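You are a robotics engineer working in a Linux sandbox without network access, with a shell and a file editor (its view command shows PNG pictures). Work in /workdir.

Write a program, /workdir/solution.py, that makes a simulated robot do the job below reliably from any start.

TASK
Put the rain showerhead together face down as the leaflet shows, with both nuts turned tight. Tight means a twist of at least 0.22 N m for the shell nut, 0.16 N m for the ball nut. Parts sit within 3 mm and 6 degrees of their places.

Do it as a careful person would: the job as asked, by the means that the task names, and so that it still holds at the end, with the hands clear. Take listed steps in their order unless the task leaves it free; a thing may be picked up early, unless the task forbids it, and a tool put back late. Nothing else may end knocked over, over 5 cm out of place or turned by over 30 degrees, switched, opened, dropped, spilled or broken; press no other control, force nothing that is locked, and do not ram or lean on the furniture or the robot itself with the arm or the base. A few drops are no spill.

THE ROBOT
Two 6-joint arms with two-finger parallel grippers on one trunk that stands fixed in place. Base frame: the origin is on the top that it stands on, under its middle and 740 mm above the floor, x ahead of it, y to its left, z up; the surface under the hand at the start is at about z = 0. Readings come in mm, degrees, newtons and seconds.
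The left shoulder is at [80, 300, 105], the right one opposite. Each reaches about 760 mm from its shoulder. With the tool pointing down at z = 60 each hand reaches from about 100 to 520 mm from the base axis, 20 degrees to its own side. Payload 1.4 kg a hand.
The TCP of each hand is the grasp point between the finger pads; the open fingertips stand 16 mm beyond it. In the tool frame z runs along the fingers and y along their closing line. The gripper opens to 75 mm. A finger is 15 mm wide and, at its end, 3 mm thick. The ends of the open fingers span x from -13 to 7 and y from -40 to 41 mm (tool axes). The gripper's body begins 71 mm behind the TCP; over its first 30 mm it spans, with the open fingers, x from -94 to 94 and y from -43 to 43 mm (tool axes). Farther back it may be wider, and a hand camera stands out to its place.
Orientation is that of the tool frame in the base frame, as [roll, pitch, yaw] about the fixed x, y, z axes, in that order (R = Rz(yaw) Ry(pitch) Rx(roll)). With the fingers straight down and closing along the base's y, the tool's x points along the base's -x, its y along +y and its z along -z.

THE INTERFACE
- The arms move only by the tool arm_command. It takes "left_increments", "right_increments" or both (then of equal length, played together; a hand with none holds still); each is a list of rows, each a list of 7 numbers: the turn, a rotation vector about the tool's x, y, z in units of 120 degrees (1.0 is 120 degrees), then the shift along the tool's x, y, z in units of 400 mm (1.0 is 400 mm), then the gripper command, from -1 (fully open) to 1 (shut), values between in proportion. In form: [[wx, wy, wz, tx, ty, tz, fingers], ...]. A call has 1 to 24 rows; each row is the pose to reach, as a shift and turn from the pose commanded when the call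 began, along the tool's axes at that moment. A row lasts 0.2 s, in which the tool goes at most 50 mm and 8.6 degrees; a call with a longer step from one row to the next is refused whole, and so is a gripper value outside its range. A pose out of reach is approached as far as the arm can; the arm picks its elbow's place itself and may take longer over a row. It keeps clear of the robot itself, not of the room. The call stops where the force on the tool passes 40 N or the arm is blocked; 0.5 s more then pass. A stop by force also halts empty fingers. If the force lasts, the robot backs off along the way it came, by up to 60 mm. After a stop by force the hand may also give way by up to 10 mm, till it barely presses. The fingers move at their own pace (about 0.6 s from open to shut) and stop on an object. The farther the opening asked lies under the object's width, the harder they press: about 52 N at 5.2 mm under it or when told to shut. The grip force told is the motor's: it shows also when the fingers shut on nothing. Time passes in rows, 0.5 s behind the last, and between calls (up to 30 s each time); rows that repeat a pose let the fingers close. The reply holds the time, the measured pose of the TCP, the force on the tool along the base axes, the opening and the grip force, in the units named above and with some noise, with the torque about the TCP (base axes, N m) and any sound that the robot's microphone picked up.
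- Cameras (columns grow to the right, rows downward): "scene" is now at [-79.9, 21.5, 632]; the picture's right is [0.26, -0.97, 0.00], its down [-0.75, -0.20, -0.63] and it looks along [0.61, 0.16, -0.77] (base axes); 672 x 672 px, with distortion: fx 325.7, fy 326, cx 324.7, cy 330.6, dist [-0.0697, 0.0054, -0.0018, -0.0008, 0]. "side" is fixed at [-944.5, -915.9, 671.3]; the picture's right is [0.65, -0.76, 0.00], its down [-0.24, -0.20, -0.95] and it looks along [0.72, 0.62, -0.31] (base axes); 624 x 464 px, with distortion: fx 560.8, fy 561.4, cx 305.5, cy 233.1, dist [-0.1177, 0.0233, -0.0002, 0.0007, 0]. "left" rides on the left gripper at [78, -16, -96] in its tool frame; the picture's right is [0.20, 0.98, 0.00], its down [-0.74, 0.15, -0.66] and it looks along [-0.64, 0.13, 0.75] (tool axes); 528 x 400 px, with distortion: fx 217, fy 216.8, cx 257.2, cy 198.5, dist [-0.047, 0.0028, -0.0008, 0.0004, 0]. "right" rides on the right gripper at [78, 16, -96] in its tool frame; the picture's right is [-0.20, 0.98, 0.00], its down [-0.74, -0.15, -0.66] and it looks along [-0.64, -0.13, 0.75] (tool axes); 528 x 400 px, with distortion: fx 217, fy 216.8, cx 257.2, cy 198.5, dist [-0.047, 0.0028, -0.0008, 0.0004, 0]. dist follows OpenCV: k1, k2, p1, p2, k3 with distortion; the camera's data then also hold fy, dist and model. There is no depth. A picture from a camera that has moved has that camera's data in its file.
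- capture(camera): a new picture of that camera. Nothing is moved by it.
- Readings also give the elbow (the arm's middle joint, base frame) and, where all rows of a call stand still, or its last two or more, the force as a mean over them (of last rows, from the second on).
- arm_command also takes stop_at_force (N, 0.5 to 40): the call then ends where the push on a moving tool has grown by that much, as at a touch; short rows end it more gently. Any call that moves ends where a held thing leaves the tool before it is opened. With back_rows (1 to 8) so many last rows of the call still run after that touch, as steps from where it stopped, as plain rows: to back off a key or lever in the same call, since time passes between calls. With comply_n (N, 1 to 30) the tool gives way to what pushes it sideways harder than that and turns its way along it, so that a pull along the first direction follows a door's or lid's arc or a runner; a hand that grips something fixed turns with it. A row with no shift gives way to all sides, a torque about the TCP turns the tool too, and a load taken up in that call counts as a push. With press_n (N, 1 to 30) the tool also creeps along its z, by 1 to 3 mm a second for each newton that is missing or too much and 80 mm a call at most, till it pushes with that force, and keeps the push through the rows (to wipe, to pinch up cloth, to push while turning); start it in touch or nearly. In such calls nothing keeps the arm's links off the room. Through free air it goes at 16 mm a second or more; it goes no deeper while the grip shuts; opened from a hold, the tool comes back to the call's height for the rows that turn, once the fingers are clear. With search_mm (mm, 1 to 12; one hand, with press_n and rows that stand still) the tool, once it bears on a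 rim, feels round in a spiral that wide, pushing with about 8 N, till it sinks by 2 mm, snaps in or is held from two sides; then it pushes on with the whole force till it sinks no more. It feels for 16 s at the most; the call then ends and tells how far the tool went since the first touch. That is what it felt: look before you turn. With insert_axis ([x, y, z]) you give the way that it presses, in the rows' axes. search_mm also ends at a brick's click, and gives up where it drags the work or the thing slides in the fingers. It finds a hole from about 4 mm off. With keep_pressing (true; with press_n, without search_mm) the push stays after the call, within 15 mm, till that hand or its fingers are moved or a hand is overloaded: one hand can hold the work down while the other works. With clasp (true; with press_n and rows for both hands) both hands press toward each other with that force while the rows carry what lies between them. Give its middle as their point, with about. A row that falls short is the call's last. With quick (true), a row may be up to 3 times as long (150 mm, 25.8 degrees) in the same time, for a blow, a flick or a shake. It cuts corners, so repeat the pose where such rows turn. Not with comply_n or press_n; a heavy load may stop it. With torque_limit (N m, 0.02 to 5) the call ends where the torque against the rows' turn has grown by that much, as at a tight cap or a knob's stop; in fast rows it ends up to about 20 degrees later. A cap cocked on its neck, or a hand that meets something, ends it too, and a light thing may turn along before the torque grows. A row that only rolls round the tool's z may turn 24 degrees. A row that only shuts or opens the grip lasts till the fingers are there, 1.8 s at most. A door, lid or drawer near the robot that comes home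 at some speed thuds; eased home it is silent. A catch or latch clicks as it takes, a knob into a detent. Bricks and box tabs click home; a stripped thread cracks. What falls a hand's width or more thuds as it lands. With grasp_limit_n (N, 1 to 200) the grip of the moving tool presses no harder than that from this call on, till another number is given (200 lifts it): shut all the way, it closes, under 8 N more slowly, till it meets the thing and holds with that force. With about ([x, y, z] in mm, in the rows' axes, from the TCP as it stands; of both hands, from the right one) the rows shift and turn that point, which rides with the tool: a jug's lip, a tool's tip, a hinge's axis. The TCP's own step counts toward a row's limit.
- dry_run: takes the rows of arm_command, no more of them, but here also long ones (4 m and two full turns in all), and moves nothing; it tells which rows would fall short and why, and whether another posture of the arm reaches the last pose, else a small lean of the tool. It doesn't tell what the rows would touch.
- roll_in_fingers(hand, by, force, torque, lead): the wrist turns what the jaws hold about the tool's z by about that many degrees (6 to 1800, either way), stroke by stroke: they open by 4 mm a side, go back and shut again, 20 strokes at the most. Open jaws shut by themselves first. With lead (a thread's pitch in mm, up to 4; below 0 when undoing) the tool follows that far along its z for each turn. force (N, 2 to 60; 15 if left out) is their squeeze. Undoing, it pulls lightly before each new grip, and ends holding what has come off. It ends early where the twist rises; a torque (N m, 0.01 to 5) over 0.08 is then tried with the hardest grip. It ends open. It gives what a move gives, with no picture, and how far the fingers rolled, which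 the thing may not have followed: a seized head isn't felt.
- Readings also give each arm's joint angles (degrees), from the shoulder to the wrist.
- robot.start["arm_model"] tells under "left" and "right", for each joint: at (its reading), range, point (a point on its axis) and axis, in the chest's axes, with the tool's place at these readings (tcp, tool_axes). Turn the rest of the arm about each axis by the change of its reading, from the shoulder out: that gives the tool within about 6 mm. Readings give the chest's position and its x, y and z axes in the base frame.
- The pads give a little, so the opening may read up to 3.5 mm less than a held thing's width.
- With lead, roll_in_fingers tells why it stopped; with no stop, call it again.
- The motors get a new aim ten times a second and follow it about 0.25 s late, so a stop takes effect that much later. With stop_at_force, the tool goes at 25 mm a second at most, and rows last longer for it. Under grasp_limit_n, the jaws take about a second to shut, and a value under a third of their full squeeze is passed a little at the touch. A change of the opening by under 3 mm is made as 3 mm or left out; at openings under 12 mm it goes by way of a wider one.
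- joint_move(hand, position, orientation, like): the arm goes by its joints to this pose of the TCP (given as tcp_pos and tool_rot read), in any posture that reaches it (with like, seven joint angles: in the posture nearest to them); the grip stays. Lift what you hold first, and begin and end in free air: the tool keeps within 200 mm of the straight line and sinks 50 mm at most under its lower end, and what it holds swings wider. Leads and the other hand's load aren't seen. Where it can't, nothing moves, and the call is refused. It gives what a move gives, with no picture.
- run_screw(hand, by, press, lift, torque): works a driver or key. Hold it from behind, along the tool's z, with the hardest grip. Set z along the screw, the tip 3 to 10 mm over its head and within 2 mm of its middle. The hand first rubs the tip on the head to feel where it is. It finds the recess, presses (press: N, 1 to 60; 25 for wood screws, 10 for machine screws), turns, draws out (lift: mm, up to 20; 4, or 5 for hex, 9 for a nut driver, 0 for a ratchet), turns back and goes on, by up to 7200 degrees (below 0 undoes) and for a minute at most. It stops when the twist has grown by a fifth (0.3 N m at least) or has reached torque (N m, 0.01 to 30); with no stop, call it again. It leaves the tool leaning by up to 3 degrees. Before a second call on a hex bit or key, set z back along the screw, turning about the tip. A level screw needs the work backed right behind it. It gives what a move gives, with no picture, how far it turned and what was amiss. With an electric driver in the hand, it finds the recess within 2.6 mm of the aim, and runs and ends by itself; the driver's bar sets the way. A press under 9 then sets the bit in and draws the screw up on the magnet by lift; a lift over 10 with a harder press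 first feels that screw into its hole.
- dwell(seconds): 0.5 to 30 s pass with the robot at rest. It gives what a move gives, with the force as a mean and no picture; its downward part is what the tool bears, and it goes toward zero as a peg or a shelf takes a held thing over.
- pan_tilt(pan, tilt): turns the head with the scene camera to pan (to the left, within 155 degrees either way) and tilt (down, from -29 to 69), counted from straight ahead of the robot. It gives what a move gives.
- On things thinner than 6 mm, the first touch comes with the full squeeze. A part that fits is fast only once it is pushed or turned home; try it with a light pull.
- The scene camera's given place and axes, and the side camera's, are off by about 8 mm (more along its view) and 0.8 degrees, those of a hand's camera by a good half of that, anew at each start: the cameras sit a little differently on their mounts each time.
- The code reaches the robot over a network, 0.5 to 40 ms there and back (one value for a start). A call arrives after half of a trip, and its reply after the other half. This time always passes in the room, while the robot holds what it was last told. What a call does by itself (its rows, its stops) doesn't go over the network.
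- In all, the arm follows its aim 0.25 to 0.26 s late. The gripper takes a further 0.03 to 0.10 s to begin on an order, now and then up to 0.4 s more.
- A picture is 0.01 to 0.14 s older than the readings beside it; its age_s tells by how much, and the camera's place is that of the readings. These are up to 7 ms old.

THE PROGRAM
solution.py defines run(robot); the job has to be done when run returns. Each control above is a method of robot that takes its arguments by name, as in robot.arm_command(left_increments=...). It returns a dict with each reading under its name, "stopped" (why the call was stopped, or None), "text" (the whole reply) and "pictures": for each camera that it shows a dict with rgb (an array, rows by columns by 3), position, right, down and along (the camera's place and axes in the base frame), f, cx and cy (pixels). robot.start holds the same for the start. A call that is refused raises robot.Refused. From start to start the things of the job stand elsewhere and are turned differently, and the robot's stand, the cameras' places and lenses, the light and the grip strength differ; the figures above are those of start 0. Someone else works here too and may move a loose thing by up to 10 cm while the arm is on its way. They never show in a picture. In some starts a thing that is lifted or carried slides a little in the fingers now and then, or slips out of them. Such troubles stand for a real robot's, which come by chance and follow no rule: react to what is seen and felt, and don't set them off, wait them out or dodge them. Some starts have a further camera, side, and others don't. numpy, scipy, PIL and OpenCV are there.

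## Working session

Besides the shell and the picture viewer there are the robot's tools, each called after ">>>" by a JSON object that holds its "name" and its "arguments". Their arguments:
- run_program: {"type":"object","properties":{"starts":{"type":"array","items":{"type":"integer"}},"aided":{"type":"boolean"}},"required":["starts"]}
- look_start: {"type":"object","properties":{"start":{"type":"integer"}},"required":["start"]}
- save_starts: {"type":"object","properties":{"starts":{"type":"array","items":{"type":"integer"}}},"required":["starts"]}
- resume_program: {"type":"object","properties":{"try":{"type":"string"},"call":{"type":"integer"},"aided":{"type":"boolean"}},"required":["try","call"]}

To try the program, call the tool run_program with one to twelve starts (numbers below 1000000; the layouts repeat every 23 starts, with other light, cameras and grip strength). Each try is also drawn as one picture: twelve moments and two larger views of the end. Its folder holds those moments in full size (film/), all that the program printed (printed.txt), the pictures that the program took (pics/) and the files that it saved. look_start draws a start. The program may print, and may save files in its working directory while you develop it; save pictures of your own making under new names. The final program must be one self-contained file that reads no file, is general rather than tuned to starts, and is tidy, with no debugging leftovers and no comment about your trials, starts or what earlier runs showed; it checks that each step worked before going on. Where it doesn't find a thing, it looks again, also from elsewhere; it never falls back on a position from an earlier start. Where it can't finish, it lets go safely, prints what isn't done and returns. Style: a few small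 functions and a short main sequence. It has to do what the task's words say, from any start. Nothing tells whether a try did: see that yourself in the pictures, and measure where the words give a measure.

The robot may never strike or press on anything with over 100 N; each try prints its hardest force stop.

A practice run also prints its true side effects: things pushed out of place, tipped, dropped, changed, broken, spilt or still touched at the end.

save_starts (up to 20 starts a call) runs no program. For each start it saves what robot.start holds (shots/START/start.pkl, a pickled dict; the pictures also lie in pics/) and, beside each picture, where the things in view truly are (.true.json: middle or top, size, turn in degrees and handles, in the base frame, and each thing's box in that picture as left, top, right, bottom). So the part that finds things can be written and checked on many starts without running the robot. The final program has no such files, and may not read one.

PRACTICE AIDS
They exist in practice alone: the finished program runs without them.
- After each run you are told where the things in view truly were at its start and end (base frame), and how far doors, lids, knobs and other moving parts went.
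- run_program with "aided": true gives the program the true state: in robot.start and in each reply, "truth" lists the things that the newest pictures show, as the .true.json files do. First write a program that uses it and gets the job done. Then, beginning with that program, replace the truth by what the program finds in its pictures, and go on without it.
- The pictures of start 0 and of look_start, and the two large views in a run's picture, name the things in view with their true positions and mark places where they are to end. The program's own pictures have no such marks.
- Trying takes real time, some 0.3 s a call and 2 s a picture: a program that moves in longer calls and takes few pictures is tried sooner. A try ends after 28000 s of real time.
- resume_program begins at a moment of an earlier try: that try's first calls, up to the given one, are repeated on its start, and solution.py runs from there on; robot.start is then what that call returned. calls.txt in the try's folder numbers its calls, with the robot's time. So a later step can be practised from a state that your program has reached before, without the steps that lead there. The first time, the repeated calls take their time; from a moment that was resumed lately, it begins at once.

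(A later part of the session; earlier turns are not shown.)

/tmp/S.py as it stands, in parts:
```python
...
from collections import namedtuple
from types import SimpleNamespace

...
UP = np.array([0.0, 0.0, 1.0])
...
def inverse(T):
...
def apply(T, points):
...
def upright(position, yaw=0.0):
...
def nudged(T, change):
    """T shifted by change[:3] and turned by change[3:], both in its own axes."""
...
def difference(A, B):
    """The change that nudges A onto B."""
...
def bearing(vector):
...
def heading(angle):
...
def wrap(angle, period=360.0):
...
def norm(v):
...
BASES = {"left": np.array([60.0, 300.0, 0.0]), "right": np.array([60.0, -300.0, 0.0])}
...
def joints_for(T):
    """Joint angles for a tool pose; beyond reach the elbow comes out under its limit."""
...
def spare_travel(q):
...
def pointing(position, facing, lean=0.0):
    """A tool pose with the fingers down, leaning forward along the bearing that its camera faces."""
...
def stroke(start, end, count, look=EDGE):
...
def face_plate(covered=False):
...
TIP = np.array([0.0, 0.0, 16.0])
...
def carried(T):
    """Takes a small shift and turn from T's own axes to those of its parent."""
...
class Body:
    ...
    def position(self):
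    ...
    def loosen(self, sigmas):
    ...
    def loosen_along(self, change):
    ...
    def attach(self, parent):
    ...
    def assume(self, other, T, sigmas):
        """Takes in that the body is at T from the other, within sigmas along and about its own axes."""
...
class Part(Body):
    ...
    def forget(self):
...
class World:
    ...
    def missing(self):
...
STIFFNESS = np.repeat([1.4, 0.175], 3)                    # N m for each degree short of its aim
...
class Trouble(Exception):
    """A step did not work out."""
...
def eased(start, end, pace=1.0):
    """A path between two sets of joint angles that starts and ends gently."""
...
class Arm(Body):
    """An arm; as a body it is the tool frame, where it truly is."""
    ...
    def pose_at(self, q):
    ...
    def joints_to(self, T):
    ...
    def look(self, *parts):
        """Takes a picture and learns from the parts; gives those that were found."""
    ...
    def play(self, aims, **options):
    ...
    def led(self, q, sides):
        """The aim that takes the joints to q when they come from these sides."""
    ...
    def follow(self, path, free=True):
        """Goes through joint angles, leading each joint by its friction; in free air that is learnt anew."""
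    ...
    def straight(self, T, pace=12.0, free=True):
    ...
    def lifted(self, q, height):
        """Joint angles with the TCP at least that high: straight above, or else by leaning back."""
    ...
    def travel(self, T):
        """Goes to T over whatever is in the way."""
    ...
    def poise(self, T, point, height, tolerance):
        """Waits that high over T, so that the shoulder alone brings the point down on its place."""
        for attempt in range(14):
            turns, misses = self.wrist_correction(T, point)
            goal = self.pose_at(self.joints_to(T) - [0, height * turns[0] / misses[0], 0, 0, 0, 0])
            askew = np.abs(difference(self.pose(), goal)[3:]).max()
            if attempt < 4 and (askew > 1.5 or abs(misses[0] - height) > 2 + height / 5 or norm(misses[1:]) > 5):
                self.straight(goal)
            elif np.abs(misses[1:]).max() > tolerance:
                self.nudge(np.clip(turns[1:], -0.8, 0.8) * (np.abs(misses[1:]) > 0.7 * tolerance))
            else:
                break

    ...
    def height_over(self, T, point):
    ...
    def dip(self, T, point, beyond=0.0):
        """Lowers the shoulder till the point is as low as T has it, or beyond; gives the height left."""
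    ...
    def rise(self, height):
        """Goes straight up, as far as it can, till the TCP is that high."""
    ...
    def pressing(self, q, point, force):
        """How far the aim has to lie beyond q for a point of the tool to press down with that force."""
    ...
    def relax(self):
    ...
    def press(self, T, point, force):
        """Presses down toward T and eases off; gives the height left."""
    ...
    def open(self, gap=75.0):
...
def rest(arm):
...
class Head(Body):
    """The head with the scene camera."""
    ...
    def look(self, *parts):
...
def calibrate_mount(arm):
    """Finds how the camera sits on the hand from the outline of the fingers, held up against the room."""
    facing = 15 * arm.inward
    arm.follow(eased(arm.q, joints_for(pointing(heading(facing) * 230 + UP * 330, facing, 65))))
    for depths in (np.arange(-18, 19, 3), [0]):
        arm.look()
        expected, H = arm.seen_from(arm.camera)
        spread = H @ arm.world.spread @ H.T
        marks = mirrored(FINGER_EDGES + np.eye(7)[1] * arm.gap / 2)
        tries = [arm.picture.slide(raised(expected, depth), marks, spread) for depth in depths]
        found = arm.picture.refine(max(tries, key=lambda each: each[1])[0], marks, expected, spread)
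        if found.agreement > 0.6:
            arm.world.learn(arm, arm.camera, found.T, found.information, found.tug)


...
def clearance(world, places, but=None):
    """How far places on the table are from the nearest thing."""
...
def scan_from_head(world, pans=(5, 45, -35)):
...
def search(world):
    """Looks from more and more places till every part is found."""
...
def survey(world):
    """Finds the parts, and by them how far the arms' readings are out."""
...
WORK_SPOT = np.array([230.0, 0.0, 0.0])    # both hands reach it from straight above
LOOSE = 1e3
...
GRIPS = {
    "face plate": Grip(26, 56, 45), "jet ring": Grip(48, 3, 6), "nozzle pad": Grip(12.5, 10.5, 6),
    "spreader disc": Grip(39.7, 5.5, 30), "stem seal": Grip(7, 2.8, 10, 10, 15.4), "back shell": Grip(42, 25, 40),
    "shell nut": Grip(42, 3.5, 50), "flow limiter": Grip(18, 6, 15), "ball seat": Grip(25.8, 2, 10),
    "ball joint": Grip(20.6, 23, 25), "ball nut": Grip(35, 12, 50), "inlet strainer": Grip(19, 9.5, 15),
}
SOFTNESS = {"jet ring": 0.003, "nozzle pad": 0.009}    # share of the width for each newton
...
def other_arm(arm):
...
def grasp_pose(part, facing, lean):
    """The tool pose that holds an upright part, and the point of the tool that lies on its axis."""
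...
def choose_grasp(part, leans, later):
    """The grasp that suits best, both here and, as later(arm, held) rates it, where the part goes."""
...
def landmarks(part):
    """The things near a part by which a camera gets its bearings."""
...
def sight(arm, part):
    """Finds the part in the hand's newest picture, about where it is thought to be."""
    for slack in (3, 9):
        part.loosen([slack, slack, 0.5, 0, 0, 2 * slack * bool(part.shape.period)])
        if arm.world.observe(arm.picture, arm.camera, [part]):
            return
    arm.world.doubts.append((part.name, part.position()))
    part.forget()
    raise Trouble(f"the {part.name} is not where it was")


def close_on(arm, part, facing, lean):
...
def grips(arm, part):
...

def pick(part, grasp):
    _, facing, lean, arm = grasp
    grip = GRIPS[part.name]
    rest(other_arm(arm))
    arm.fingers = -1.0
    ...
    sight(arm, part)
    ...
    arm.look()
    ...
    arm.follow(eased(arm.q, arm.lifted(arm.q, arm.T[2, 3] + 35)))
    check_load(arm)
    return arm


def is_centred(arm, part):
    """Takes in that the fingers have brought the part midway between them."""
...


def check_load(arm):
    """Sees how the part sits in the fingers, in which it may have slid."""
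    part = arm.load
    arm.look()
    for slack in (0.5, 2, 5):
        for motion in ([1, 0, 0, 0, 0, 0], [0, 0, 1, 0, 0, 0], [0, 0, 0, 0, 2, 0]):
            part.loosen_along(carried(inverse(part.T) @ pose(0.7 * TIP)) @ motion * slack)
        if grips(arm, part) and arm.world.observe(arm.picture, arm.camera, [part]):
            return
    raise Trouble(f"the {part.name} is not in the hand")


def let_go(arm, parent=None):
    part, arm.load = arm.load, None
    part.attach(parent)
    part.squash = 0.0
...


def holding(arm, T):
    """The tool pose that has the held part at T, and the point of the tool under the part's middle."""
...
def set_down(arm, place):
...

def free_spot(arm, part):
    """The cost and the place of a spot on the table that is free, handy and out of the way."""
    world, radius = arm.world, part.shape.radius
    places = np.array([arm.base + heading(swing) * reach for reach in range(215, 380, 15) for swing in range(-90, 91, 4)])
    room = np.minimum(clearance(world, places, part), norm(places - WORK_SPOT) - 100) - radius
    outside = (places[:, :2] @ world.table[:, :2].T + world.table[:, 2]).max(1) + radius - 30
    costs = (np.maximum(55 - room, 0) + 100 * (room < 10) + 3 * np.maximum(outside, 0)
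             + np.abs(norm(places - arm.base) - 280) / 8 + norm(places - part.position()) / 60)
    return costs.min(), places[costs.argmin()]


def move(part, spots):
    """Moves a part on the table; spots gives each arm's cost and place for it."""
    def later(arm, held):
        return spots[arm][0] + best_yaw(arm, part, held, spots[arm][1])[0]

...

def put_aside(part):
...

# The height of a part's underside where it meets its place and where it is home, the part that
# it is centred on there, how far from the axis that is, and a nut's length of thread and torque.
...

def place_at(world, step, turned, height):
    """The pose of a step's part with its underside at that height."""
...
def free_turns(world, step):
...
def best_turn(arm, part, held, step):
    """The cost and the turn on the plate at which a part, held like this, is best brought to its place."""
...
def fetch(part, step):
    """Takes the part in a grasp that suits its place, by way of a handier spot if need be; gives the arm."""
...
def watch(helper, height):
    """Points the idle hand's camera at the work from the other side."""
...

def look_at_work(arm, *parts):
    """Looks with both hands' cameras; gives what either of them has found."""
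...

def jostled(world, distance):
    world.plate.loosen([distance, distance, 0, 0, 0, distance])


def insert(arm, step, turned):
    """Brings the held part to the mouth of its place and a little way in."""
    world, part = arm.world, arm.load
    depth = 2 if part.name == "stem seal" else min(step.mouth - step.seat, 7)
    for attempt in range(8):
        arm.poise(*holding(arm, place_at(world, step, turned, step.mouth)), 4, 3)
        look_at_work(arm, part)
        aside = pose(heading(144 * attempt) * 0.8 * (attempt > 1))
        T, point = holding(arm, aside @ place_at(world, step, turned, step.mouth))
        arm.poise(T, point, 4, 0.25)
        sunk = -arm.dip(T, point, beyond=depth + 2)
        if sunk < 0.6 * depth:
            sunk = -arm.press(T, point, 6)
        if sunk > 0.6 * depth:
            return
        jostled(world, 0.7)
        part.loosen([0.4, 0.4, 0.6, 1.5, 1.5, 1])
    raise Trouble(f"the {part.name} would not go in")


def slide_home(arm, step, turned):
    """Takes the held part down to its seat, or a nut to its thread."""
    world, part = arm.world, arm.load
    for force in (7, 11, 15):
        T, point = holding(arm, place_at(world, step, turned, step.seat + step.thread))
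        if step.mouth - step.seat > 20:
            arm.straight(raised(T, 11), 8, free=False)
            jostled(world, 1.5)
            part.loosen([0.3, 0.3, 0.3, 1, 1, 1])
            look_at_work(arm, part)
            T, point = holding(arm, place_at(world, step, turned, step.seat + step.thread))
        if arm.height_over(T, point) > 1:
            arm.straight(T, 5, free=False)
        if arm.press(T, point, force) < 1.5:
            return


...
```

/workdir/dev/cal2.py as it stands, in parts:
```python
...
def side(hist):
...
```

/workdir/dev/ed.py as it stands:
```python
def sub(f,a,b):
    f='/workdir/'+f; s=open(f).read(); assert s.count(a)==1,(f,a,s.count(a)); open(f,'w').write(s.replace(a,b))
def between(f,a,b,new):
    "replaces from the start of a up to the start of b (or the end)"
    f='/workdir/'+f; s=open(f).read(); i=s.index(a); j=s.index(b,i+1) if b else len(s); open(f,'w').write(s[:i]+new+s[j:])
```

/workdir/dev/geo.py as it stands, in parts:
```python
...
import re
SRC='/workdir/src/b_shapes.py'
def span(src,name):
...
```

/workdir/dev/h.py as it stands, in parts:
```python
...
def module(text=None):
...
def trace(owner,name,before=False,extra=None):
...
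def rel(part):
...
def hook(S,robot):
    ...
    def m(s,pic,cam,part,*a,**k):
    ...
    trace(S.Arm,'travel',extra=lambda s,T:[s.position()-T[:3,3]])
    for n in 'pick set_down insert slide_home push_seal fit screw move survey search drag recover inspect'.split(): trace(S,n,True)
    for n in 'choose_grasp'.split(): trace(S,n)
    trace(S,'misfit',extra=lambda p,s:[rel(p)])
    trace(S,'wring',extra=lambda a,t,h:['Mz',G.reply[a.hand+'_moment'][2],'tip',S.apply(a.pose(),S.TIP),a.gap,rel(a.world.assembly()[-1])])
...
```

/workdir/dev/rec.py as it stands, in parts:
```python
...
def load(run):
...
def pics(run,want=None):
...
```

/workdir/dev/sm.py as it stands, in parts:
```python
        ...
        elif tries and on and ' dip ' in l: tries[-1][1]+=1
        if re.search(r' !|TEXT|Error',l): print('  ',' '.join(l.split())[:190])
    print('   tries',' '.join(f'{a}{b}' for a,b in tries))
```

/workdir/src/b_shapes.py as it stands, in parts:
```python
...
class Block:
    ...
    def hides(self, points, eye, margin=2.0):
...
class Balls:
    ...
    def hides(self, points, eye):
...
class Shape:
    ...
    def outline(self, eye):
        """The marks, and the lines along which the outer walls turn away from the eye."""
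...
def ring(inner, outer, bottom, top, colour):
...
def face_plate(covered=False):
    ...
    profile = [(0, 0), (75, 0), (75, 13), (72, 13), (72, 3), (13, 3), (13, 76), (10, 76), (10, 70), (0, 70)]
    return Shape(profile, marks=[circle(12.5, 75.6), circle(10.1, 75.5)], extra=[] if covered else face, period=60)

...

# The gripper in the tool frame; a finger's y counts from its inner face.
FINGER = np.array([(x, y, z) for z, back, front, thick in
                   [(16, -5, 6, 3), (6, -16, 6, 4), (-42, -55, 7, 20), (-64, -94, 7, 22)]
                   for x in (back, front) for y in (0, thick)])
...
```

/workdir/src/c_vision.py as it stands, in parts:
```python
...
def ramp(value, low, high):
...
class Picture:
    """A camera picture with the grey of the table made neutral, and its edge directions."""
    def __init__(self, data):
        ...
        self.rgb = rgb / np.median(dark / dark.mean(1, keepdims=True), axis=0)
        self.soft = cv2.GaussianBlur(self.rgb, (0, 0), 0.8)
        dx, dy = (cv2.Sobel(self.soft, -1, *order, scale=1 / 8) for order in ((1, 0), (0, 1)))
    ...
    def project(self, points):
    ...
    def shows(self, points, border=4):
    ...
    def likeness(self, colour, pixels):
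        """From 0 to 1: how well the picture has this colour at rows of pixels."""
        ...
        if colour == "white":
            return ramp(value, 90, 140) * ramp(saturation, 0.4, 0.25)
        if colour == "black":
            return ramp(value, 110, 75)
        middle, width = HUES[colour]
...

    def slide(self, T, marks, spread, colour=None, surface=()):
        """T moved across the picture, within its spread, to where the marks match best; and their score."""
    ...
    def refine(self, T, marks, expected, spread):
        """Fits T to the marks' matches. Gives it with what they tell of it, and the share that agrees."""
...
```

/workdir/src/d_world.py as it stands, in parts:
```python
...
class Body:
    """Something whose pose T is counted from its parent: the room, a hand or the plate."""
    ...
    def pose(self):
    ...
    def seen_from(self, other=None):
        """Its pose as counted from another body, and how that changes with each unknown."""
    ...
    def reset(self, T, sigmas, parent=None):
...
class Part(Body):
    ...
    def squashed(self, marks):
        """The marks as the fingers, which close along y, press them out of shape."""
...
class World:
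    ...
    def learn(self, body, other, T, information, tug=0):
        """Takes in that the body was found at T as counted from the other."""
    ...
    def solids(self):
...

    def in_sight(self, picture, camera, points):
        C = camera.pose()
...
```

```bash
cd /workdir && python - <<'E'
import sys; sys.path.insert(0,'dev')
from ed import *
# shapes
sub('src/b_shapes.py',"extra=[] if covered else face, period=60)","extra=face * (not covered), period=60 * (not covered))")
sub('src/b_shapes.py',"}\n\n# The gripper","}\nRIBS = ring(13, 72, 0, 9, None)    # the plate's ribs hide what lies lower between them\n\n# The gripper")
# vision
sub('src/c_vision.py',"        self.soft = cv2","        self.level = np.median(dark.max(1))\n        self.soft = cv2")
sub('src/c_vision.py',"ramp(value, 90, 140) *","ramp(value / self.level, 1.6, 2.3) *")
sub('src/c_vision.py',"ramp(value, 110, 75)","ramp(value / self.level, 2.0, 1.4)")
sub('src/c_vision.py',"    def slide(self,",'''    def agreement(self, T, marks):
        """The share of the marks that the picture shows where T has them."""
        offsets, clarity = self.offsets(*self.marks(T, marks), marks[:, 6], 1.5)
        return np.mean(clarity * (np.abs(offsets) < 0.8))

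    def slide(self,''')
# world
between('src/d_world.py',"    def in_sight(",None,'''    def in_sight(self, picture, camera, points, screens=()):
        C = camera.pose()
        free = picture.shows(apply(inverse(C), points))
        for T, solid in [*self.solids(), *screens]:
            if free.any():
                free[free] = ~solid.hides(*(apply(inverse(T), p) for p in (points[free], C[:3, 3])))
        return free

    def showing(self, picture, camera, part, T):
        """The marks and the surface points that show of a part at T from the camera."""
        marks, points = part.shape.outline(inverse(T)[:3, 3]), part.shape.points
        screens = [(self.plate.pose(), RIBS)] * (self.plate.known and part is not self.plate)
        free = self.in_sight(picture, camera, apply(camera.pose() @ T, np.vstack([marks[:, :3], points])), screens)
        return part.squashed(marks[free[:len(marks)]]), points[free[len(marks):]]

    def match(self, picture, camera, part, guesses=((0,) * 6,)):
        """Fits the part to the picture near where it is expected; None if too little of it shows."""
        expected, H = part.seen_from(camera)
        spread, shape, tries = H @ self.spread @ H.T, part.shape, []
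        if not picture.shows(apply(expected, [shape.middle]), -shape.radius / 2)[0]:
            return None
        for T in [nudged(expected, guess) for guess in guesses]:
            marks, surface = self.showing(picture, camera, part, T)
            if len(marks) >= 14:
                tries.append((*picture.slide(T, marks, spread, shape.colour, surface), marks, surface))
        if not tries:
            return None
        T, _, marks, surface = max(tries, key=lambda each: each[1])
        found = picture.refine(T, marks, expected, spread)
        if shape.period == 60 and spread[5, 5] > 25:
            T = max((found.T @ upright(0, yaw) for yaw in np.arange(-30, 30, 1.2)), key=lambda T: picture.agreement(T, shape.marks))
            turned = self.showing(picture, camera, part, T)[0]
            found = picture.refine(T, turned, expected, spread) if len(turned) >= 14 else found
        depth = np.r_[inverse(found.T)[:3, 3] * (0.002 + part.squash / 5), 0, 0, 0]
        blur = np.eye(6) + found.information @ np.outer(depth, depth)
        found.information, found.tug = np.linalg.solve(blur, found.information), np.linalg.solve(blur, found.tug)
        found.colour = 1.0
        if shape.colour and len(surface):
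            found.colour = picture.likeness(shape.colour, picture.project(apply(found.T, surface))[None]).mean()
        needed = 0.4 + 0.02 * min(np.sqrt(np.trace(spread[:3, :3])), 6)
        found.good = found.agreement > needed and found.colour > 0.5 and found.surprise < 25
        return found

    def observe(self, picture, camera, parts, guesses=((0,) * 6,)):
        """Learns from each of the parts that the picture shows where expected, and gives those."""
        seen = []
        for part in parts:
            found = self.match(picture, camera, part, guesses)
            if found and found.good:
                self.learn(part, camera, found.T, found.information, found.tug)
                seen.append(part)
        return seen
''')
E
cat > dev/spin.py <<'E'
"re-match recorded plate views with a loose yaw"
import sys; sys.path.insert(0,'/workdir/dev')
from h import *
from rec import load,pics
S=module()
for run in sorted(glob.glob('/workdir/runs/040_*')):
    F={e['n']:f for e in load(run) if e['name']=='seen' for f in e['data'] if f[0]=='face plate'}
    N=sorted(F)[:14]; out=[]
    for p in pics(run,lambda n,t,c:n in N):
        if p['n'] in N:
            pic=S.Picture(p['pic']); f=F[p['n']]; res=[]
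            for y0 in (0,17):
                w=S.World(); cam=S.Body(w,S.inverse(f[2]),np.zeros(6)); w.plate.reset(S.upright(0,y0),[1,1,1,1,1,20]); w.plate.known=True
                t=time.time(); m=w.match(pic,cam,w.plate); t=time.time()-t
                res.append((S.wrap(S.difference(f[2],m.T)[5],60),m.agreement))
            out.append(f"{f[4]:.2f}>{res[0][1]:.2f}({res[0][0]:.0f},{res[1][0]:.0f})")
    print(run[-7:],*out,f'{t:.2f}s')
E
python dev/spin.py
```

```text
_start0 0.87>0.85(-0,-0) 0.84>0.83(0,0) 0.86>0.87(0,0) 0.41>0.46(-22,12) 0.84>0.85(-0,-0) 0.79>0.78(0,0) 0.71>0.75(-0,-0) 0.75>0.76(0,1) 0.84>0.84(-0,-0) 0.79>0.71(-0,-0) 0.81>0.71(0,0) 0.74>0.70(0,0) 0.56>0.57(0,0) 0.67>0.59(0,0) 0.18s
_start1 0.57>0.38(-10,-10) 0.66>0.64(-11,-11) 0.58>0.79(-11,-11) 0.57>0.36(-11,-11) 0.62>0.81(-11,-11) 0.51>0.51(3,3) 0.57>0.80(-11,-11) 0.53>0.45(18,19) 0.59>0.88(-11,-11) 0.54>0.81(-11,-11) 0.56>0.82(-11,-10) 0.51>0.82(-11,-10) 0.57>0.86(-10,-10) 0.55>0.73(-10,-10) 0.17s
_start2 0.75>0.75(0,0) 0.87>0.88(0,0) 0.81>0.81(0,0) 0.92>0.92(0,0) 0.90>0.90(0,0) 0.72>0.72(0,0) 0.97>0.97(0,0) 0.79>0.40(-0,-0) 0.91>0.91(0,0) 0.93>0.94(0,0) 0.89>0.42(0,0) 0.85>0.85(-0,-0) 0.81>0.81(-0,-0) 0.92>0.92(0,0) 0.15s
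_start3 0.62>0.62(0,0) 0.54>0.54(-0,-0) 0.68>0.67(0,-0) 0.68>0.70(0,0) 0.66>0.67(-0,-0) 0.72>0.73(0,0) 0.66>0.67(-0,-0) 0.66>0.63(-0,-0) 0.59>0.56(-0,-0) 0.68>0.68(0,0) 0.72>0.65(0,0) 0.70>0.62(-0,-0) 0.41>0.39(1,1) 0.46>0.43(-0,-0) 0.19s
_start4 0.60>0.28(11,11) 0.52>0.43(11,11) 0.44>0.55(11,11) 0.47>0.49(11,11) 0.58>0.74(11,11) 0.47>0.46(-5,29) 0.50>0.50(11,11) 0.70>0.15(21,22) 0.50>0.60(12,12) 0.52>0.78(11,11) 0.43>0.70(11,11) 0.42>0.71(11,11) 0.39>0.66(11,11) 0.42>0.71(11,11) 0.17s
_start5 0.89>0.58(-0,-0) 0.83>0.71(-0,-0) 0.77>0.80(-0,-0) 0.81>0.54(0,0) 0.87>0.87(0,0) 0.64>0.63(0,0) 0.80>0.57(-0,-0) 0.84>0.84(0,0) 0.76>0.77(0,0) 0.75>0.78(-0,-0) 0.75>0.73(-0,-0) 0.82>0.83(0,0) 0.40>0.25(-1,-0) 0.73>0.66(-0,-0) 0.18s
```

```bash
cd /workdir && python - <<'E'
import sys; sys.path.insert(0,'dev')
from ed import *
sub('src/e_arm.py',"if attempt < 4 and (askew > 1.5 or abs(misses[0] - height) > 2 + height / 5 or norm(misses[1:]) > 5):",
 "if misses[0] < 2 or attempt < 4 and (askew > 1.5 or abs(misses[0] - height) > 3 or norm(misses[1:]) > 5):")
g='src/g_handling.py'
sub(g,"part.loosen([slack, slack, 0.5, 0, 0, 2 * slack * bool(part.shape.period)])","part.loosen([slack, slack, slack / 5, slack / 9, slack / 9, 12 * bool(part.shape.period)])")
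between(g,"def pick(","def is_centred",'''def take_hold(part, grasp):
    _, facing, lean, arm = grasp
    grip = GRIPS[part.name]
    rest(other_arm(arm))
    arm.fingers = -1.0
    T = grasp_pose(part, facing, lean)[0]
    arm.travel(arm.pose_at(arm.lifted(arm.joints_to(T), part.position()[2] + part.shape.height + 45)))
    arm.look(*landmarks(part) * int(arm.q[2] > 55))
    sight(arm, part)
    arm.fingers = 1 - (grip.width + grip.play) / 37.5
    arm.poise(*grasp_pose(part, facing, lean), 6, 5)
    arm.look()
    sight(arm, part)
    close_on(arm, part, facing, lean)
    part.attach(arm)
    arm.load = part
    part.loosen([1, 1, 0.5, 2, 2, 2])
    part.squash = SOFTNESS.get(part.name, 0) * arm.squeeze
    is_centred(arm, part)
    return arm


def pick(part, grasp):
    arm = take_hold(part, grasp)
    arm.follow(eased(arm.q, arm.lifted(arm.q, arm.T[2, 3] + 35)))
    arm.look()
    check_load(arm)
    return arm


''')
between(g,"def check_load(","def let_go",'''def check_load(arm):
    """Finds in the hand's newest picture how the part sits in the fingers, in which it may have slid."""
    part, world = arm.load, arm.world
    if not grips(arm, part):
        raise Trouble(f"the {part.name} is not in the hand")
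    motions = carried(inverse(part.T) @ pose(0.7 * TIP)).T
    for slack, swings in ((0.7, [0]), (2, [0]), (5, range(-30, 31, 10))):
        for motion in (motions[0], motions[2], 3 * motions[4]):
            part.loosen_along(motion * slack)
        if world.observe(arm.picture, arm.camera, [part], np.outer(swings, motions[4])):
            return True
    return False


''')
sub(g,"""    check_load(arm)
    arm.poise(*holding(arm, T), 6, 5)
""","""    arm.look()
    check_load(arm)
    arm.poise(*holding(arm, T), 6, 5)
""")
between(g,"def free_spot(","def move(",'''def free_spot(arm, part):
    """The cost and the place of a spot on the table that is free, handy and out of the way."""
    world, radius = arm.world, part.shape.radius
    places = np.array([arm.base + heading(swing) * reach for reach in range(200, 400, 15) for swing in range(-100, 101, 3)])
    room = clearance(world, places, part) - radius
    if part is not world.plate:
        room = np.minimum(room, norm(places - WORK_SPOT) - 95 - radius)
    outside = (places[:, :2] @ world.table[:, :2].T + world.table[:, 2]).max(1) + radius - 30
    costs = (np.maximum(55 - room, 0) + 1000 * (room < 12) + 2 * np.maximum(outside, 0)
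             + np.abs(norm(places - arm.base) - 280) / 8 + norm(places - part.position()) / 60)
    return costs.min(), places[costs.argmin()]


''')
h='src/h_assembly.py'
between(h,"# The height of","def place_at",'''# The height of a part's underside where it meets its place, where it is let go and where it is home,
# the part that it is centred on there, how far from the axis that is, and a nut's torque.
Step = namedtuple("Step", "name mouth release seat host beside torque", defaults=("face plate", 0, 0))
STEPS = [
    Step("jet ring", 76, 6.5, 3),
    *[Step("nozzle pad", 9, 3, 3, beside=48)] * 6,
    Step("spreader disc", 75, 11.5, 11.5),
    Step("stem seal", 76, 74, 26),
    Step("back shell", 55.5, 13.5, 13.5),
    Step("shell nut", 76, 54.5, 48.5, torque=0.22),
    Step("flow limiter", 76, 68, 68),
    Step("ball seat", 80, 76, 76, "flow limiter"),
    Step("ball joint", 86, 82, 82, "ball seat"),
    Step("ball nut", 121, 72, 67, "ball joint", torque=0.16),
    Step("inlet strainer", 121, 113, 113, "ball joint"),
]


''')
between(h,"def look_at_work(",None,'''def jostled(world, distance):
    world.plate.loosen([distance, distance, 0, 0, 0, distance])


def look_at_work(arm, distance=0.3):
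    """Looks with both hands at the work, which may have shifted about that far, and at what is held to it."""
    world, held = arm.world, [arm.load] * bool(arm.load)
    jostled(world, distance)
    seen = arm.look(world.plate, *world.done)
    if held:
        check_load(arm)
    if not set(seen + other_arm(arm).look(world.plate, *world.done, *held)) - set(held):
        if distance > 5:
            raise Trouble("the work is not where it was")
        look_at_work(arm, 8)


def insert(arm, step, turned):
    """Brings the held part to the mouth of its place and a little way in."""
    world, part = arm.world, arm.load
    depth = min(step.mouth - step.release, 7)
    for attempt in range(8):
        arm.poise(*holding(arm, place_at(world, step, turned, step.mouth)), 4, 3)
        look_at_work(arm)
        aside = pose(heading(144 * attempt) * 0.8 * (attempt > 1))
        T, point = holding(arm, aside @ place_at(world, step, turned, step.mouth))
        arm.poise(T, point, 4, 0.25)
        if -arm.dip(T, point, beyond=depth + 2) < 0.6 * depth:
            arm.press(T, point, 6)
        part.loosen([0.3, 0.3, 0.5, 1.5, 1.5, 1])
        look_at_work(arm, 0.7)
        if step.mouth - part.seen_from(world.plate)[0][2, 3] > 0.5 * depth:
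            return
    raise Trouble(f"the {part.name} would not go in")


def slide_home(arm, step, turned):
    """Takes the held part down to where it is let go."""
    def at(height):
        return holding(arm, place_at(arm.world, step, turned, height))

    if arm.height_over(*at(step.release)) > 18:
        arm.straight(at(step.release + 11)[0], 8, free=False)
        look_at_work(arm, 1.5)
    for force in (7, 11, 15):
        if arm.height_over(*at(step.release)) > 1:
            arm.straight(at(step.release)[0], 5, free=False)
        if arm.press(*at(step.release), force) < 1.5:
            return
        arm.load.loosen([0.3, 0.3, 0.5, 1, 1, 1])
        look_at_work(arm, 1.5)


def nearest_place(step, T, height):
    """Counted from the plate: the step's place that is nearest to T, at that height."""
    turned = bearing(T[:3, 0])
    return upright(UP * height, turned - wrap(turned, 60)) @ pose([step.beside, 0, 0])


def misfit(part, step):
    """How far the part is beside its place, how far over its seat and how far askew."""
    T = part.seen_from(part.world.plate)[0]
    place = nearest_place(step, T, step.seat)
    tilt = np.degrees(np.arccos(min(T[2, 2], 1)))
    return norm((T - place)[:2, 3]), (T - place)[2, 3], norm(difference(place, T)[3:]) if part.shape.period else tilt


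def has_entered(part, step):
    beside, above, _ = misfit(part, step)
    return part.known and beside < 3 and above < step.mouth - step.seat - (step.name != "stem seal")


def is_home(part, step):
    beside, above, askew = misfit(part, step)
    return part.known and beside < 2.5 and abs(above) < 2.2 and askew < 5


def find_in_place(part, step):
    """Looks in the hands' newest pictures for the part: where it was let go, at its place and on the way there."""
    world, free = part.world, 15 * (part.shape.period == 60)

    def merit(T):
        part.reset(T, [0.6, 0.6, 0.8, 1.5, 1.5, 1.5 + free], world.plate)
        finds = [world.match(arm.picture, arm.camera, part) for arm in world.arms]
        finds = [found for found in finds if found]
        return sum(found.good * found.agreement * len(found.marks) for found in finds) / (10 + sum(len(found.marks) for found in finds))

    heights = np.arange(step.seat, step.mouth + 2, 3)
    turns = free_turns(world, step) if step.beside else [0]
    places = [nearest_place(step, upright(0, turned), height) for height in heights for turned in turns]
    places += [part.T] * (part.known and part.parent is world.plate)
    part.known = True
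    if merit(max(places, key=merit)) < 0.35:
        part.forget()
        raise Trouble(f"the {part.name} is not at its place")
    for arm in world.arms:
        world.observe(arm.picture, arm.camera, [part])


def inspect(arm, part, step):
    """Backs off from a part on the plate and sees where it has come to rest."""
    arm.rise(part.position()[2] + part.shape.height + 35)
    look_at_work(arm, 1.5)
    find_in_place(part, step)


def put_on(part, step):
    world = part.world
    arm = fetch(part, step)
    turned = best_turn(arm, part, part.T, step)[1]
    arm.travel(holding(arm, place_at(world, step, turned, max(step.mouth + 15, 30 if step.beside else 90)))[0])
    watch(other_arm(arm), step.mouth)
    world.plate.loosen([0, 0, 0, 0, 0, 12 * (len(world.done) < 2)])
    look_at_work(arm, 1)
    insert(arm, step, turned)
    if step.mouth - step.release > 2:
        slide_home(arm, step, turned)
    let_go(arm, world.plate)
    inspect(arm, part, step)


def ease_home(part, step):
    """Takes hold again of a part that has stuck on its way, and brings it down."""
    grasp = choose_grasp(part, (15, 25, 0), lambda arm, held: 0)
    if not grasp.arm:
        raise Trouble(f"the {part.name} is out of reach")
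    arm = take_hold(part, grasp)
    watch(other_arm(arm), step.mouth)
    look_at_work(arm, 1.5)
    slide_home(arm, step, bearing(nearest_place(step, part.seen_from(part.world.plate)[0], 0)[:3, 0]))
    let_go(arm, part.world.plate)
    inspect(arm, part, step)


def over_stem(arm, twist, height):
    """The tool pose that points straight down the stem, with the fingertips at that height."""
    centre = arm.world.plate.position() * [1, 1, 0]
    return pointing(centre + UP * height, bearing(centre - arm.base) + twist) @ pose(-TIP)


def come_over_stem(world, gap, twist, height):
    """Brings the nearer hand over the stem, with the fingers that far apart, and gives it."""
    arm = min(world.arms, key=lambda arm: norm((arm.position() - world.plate.position())[:2]))
    rest(other_arm(arm))
    arm.rise(height + 15)
    arm.fingers = 1 - gap / 37.5
    arm.travel(over_stem(arm, twist, height))
    return arm


def push_seal(seal, step):
    """Pushes the tight seal down the stem with a fingertip on either side."""
    arm = come_over_stem(seal.world, 29, 0, 95)
    watch(other_arm(arm), step.mouth)
    for force in (22, 30):
        look_at_work(arm, 1)
        arm.poise(over_stem(arm, 0, seal.T[2, 3] + 8), TIP, 5, 0.5)
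        T = over_stem(arm, 0, step.seat + 8)
        arm.straight(T, 5, free=False)
        left = arm.press(T, TIP, force)
        seal.reset(pose(UP * (step.seat + max(left, 0))), [0.3, 0.3, 2, 3, 3, 0], seal.parent)
        if left < 1:
            break
    arm.open(50)
    inspect(arm, seal, step)


def turning(arm, twist, height):
    """The joint angles on the way round the stem to that twist."""
    start = wrap(bearing(-arm.pose()[:3, 0]) - bearing(arm.world.plate.position() - arm.base))
    return [arm.joints_to(over_stem(arm, each, height)) for each in np.linspace(start, twist, int(abs(twist - start) / 10) + 2)]


def wring(arm, twist, height):
    """Turns the hand round the stem while it presses down; gives the torque that it meets."""
    path = turning(arm, twist, height)
    aims = [arm.led(q, sides) + arm.pressing(q, TIP, 12) for q, sides in zip(path[1:], np.sign(np.diff(path, axis=0)))]
    arm.play(aims + aims[-1:], quick=True)
    return (path[-1] - arm.q)[5] * STIFFNESS[5]


def screw(nut, step):
    """Turns the nut home and tight, stroke by stroke. Pressed on the table, the work holds against it."""
    world, grip, torques = nut.world, GRIPS[nut.name], [0]
    arm = come_over_stem(world, grip.width + grip.play, 0, step.mouth + 10)
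    for _ in range(12):
        arm.follow(turning(arm, 100, max(nut.T[2, 3] + grip.height + 7, apply(arm.pose(), TIP)[2])))
        jostled(world, 2.5)
        if not arm.look(nut, *world.done):
            raise Trouble(f"the {nut.name} is out of sight")
        close_on(arm, nut, bearing(world.plate.position() - arm.base) + 100, 0)
        for twist in (35, -30, -100):
            if min(torques[-2:]) < step.torque + 0.12:
                torques.append(wring(arm, twist, nut.T[2, 3] + grip.height))
        arm.relax()
        arm.open(grip.width + grip.play)
        nut.reset(pose(UP * max(nut.T[2, 3] - 0.7, step.seat)), [0.2, 0.2, 0.7, 0.5, 0.5, 0], world.plate)
        if min(torques[-2:]) > step.torque + 0.12:
            arm.rise(step.mouth + 30)
            arm.follow(turning(arm, 0, step.mouth + 15))
            watch(other_arm(arm), step.mouth)
            return inspect(arm, nut, step)
    raise Trouble(f"the {nut.name} does not get tight")


def next_part(world, step):
    return min((part for part in world.parts if part.name == step.name and part not in world.done),
               key=lambda part: (not part.known, norm(part.position() - WORK_SPOT)))


def fit(part, step):
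    world = part.world
    if not part.known:
        raise Trouble(f"the {part.name} is nowhere to be seen")
    if not has_entered(part, step):
        put_on(part, step)
    if has_entered(part, step):
        if misfit(part, step)[1] > step.release - step.seat + 2.2:
            ease_home(part, step)
        if part.name == "stem seal":
            push_seal(part, step)
        elif step.torque:
            screw(part, step)
    if not is_home(part, step):
        raise Trouble(f"the {part.name} does not sit right")
    seat = upright(UP * step.seat, bearing(part.T[:3, 0])) @ pose([step.beside, 0, 0])
    part.assume(world.plate, seat, [0.4, 0.4 + step.beside, 0.3, 0.5, 0.5, LOOSE])
    world.done.append(part)
    if part.name == "back shell":
        world.plate.shape = face_plate(covered=True)


def set_up(world):
    """Clears the work spot and brings the face plate there."""
    plate = world.plate
    if not plate.known:
        raise Trouble("the face plate is nowhere to be seen")
    if norm(plate.position() - WORK_SPOT) > 35:
        for part in world.parts[1:]:
            if not part.parent and norm(part.position() - WORK_SPOT) < 95 + part.shape.radius:
                if not part.known:
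                    raise Trouble(f"the {part.name} may still be in the way")
                put_aside(part)
        move(plate, {arm: (0, WORK_SPOT) for arm in world.arms})


def empty_hands(world, step):
    for arm in sorted(world.arms, key=lambda arm: bool(arm.load)):
        if arm.load and not grips(arm, arm.load):
            arm.load.forget()
            arm.load = None
        if arm.load and arm.load is not world.plate and has_entered(arm.load, step):
            let_go(arm, world.plate)
        if not arm.load:
            arm.open(arm.gap + 12)
        arm.rise(160 if norm((arm.position() - WORK_SPOT)[:2]) < 80 else 70)
        if arm.load:
            set_down(arm, free_spot(arm, arm.load)[1])
        rest(arm)


def recover(world, step):
    """Empties both hands and finds whatever has gone astray."""
    empty_hands(world, step)
    scan_from_head(world)
    lost = [part for part in world.missing() if part.name == step.name]
    if lost and world.plate.known and norm(world.plate.position() - WORK_SPOT) < 35:
        for arm in world.arms:
            watch(arm, step.mouth)
        with suppress(Trouble):
            look_at_work(arm, 2)
            find_in_place(lost[0], step)
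    search(world)


def carry_out(world, step):
    for attempt in range(7):
        try:
            if attempt:
                recover(world, step)
            set_up(world)
            fit(next_part(world, step), step)
            return True
        except (Trouble, world.head.robot.Refused) as trouble:
            print(f"{step.name}: {trouble}")
    return False


def run(robot):
    world = World()
    world.head = Head(world, robot)
    for hand in BASES:
        Arm(world, robot, hand)
    survey(world)
    for index, step in enumerate(STEPS):
        if not carry_out(world, step):
            print("Not fitted:", ", ".join(step.name for step in STEPS[index:]))
            break
    empty_hands(world, step)
''')
sub('src/a_geometry.py',"from types","from contextlib import suppress\nfrom types")
sub('dev/h.py',"'pick set_down insert","'take_hold ease_home set_down insert")
sub('dev/h.py',"trace(S,'misfit',extra=lambda p,s:[rel(p)])","trace(S,'find_in_place',extra=lambda p,s:[S.misfit(p,s),rel(p)])")
sub('dev/sm.py',"if re.search(r' !|TEXT|Error',l)","if re.search(r' !|TEXT|Error|>ease',l)")
E
: > dev/ck.txt; cat solution.py; python -c "
import sys; sys.path.insert(0,'dev'); import h; h.module()"; python -m pyflakes /tmp/S.py 2>&1 | head
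```

```text
import sys; sys.path.insert(0,'/workdir/dev')
from full import run
python3.13: No module named pyflakes
```

```bash
cd /workdir && python -c "
import sys; sys.path.insert(0,'dev'); import h; S=h.module()
for r in (320,345,370):
  for tw in (0,100):
    print(r,tw,[(z,int(S.spare_travel(S.joints_for(S.pointing([r,0,z],tw))))) for z in (110,130,150,170)])"
```

```text
320 0 [(110, 11), (130, 7), (150, 2), (170, -2)]
320 100 [(110, 14), (130, 10), (150, 5), (170, 0)]
345 0 [(110, 9), (130, 4), (150, 0), (170, -5)]
345 100 [(110, 13), (130, 8), (150, 4), (170, 0)]
370 0 [(110, 5), (130, 0), (150, -4), (170, -11)]
370 100 [(110, 11), (130, 7), (150, 2), (170, -2)]
```

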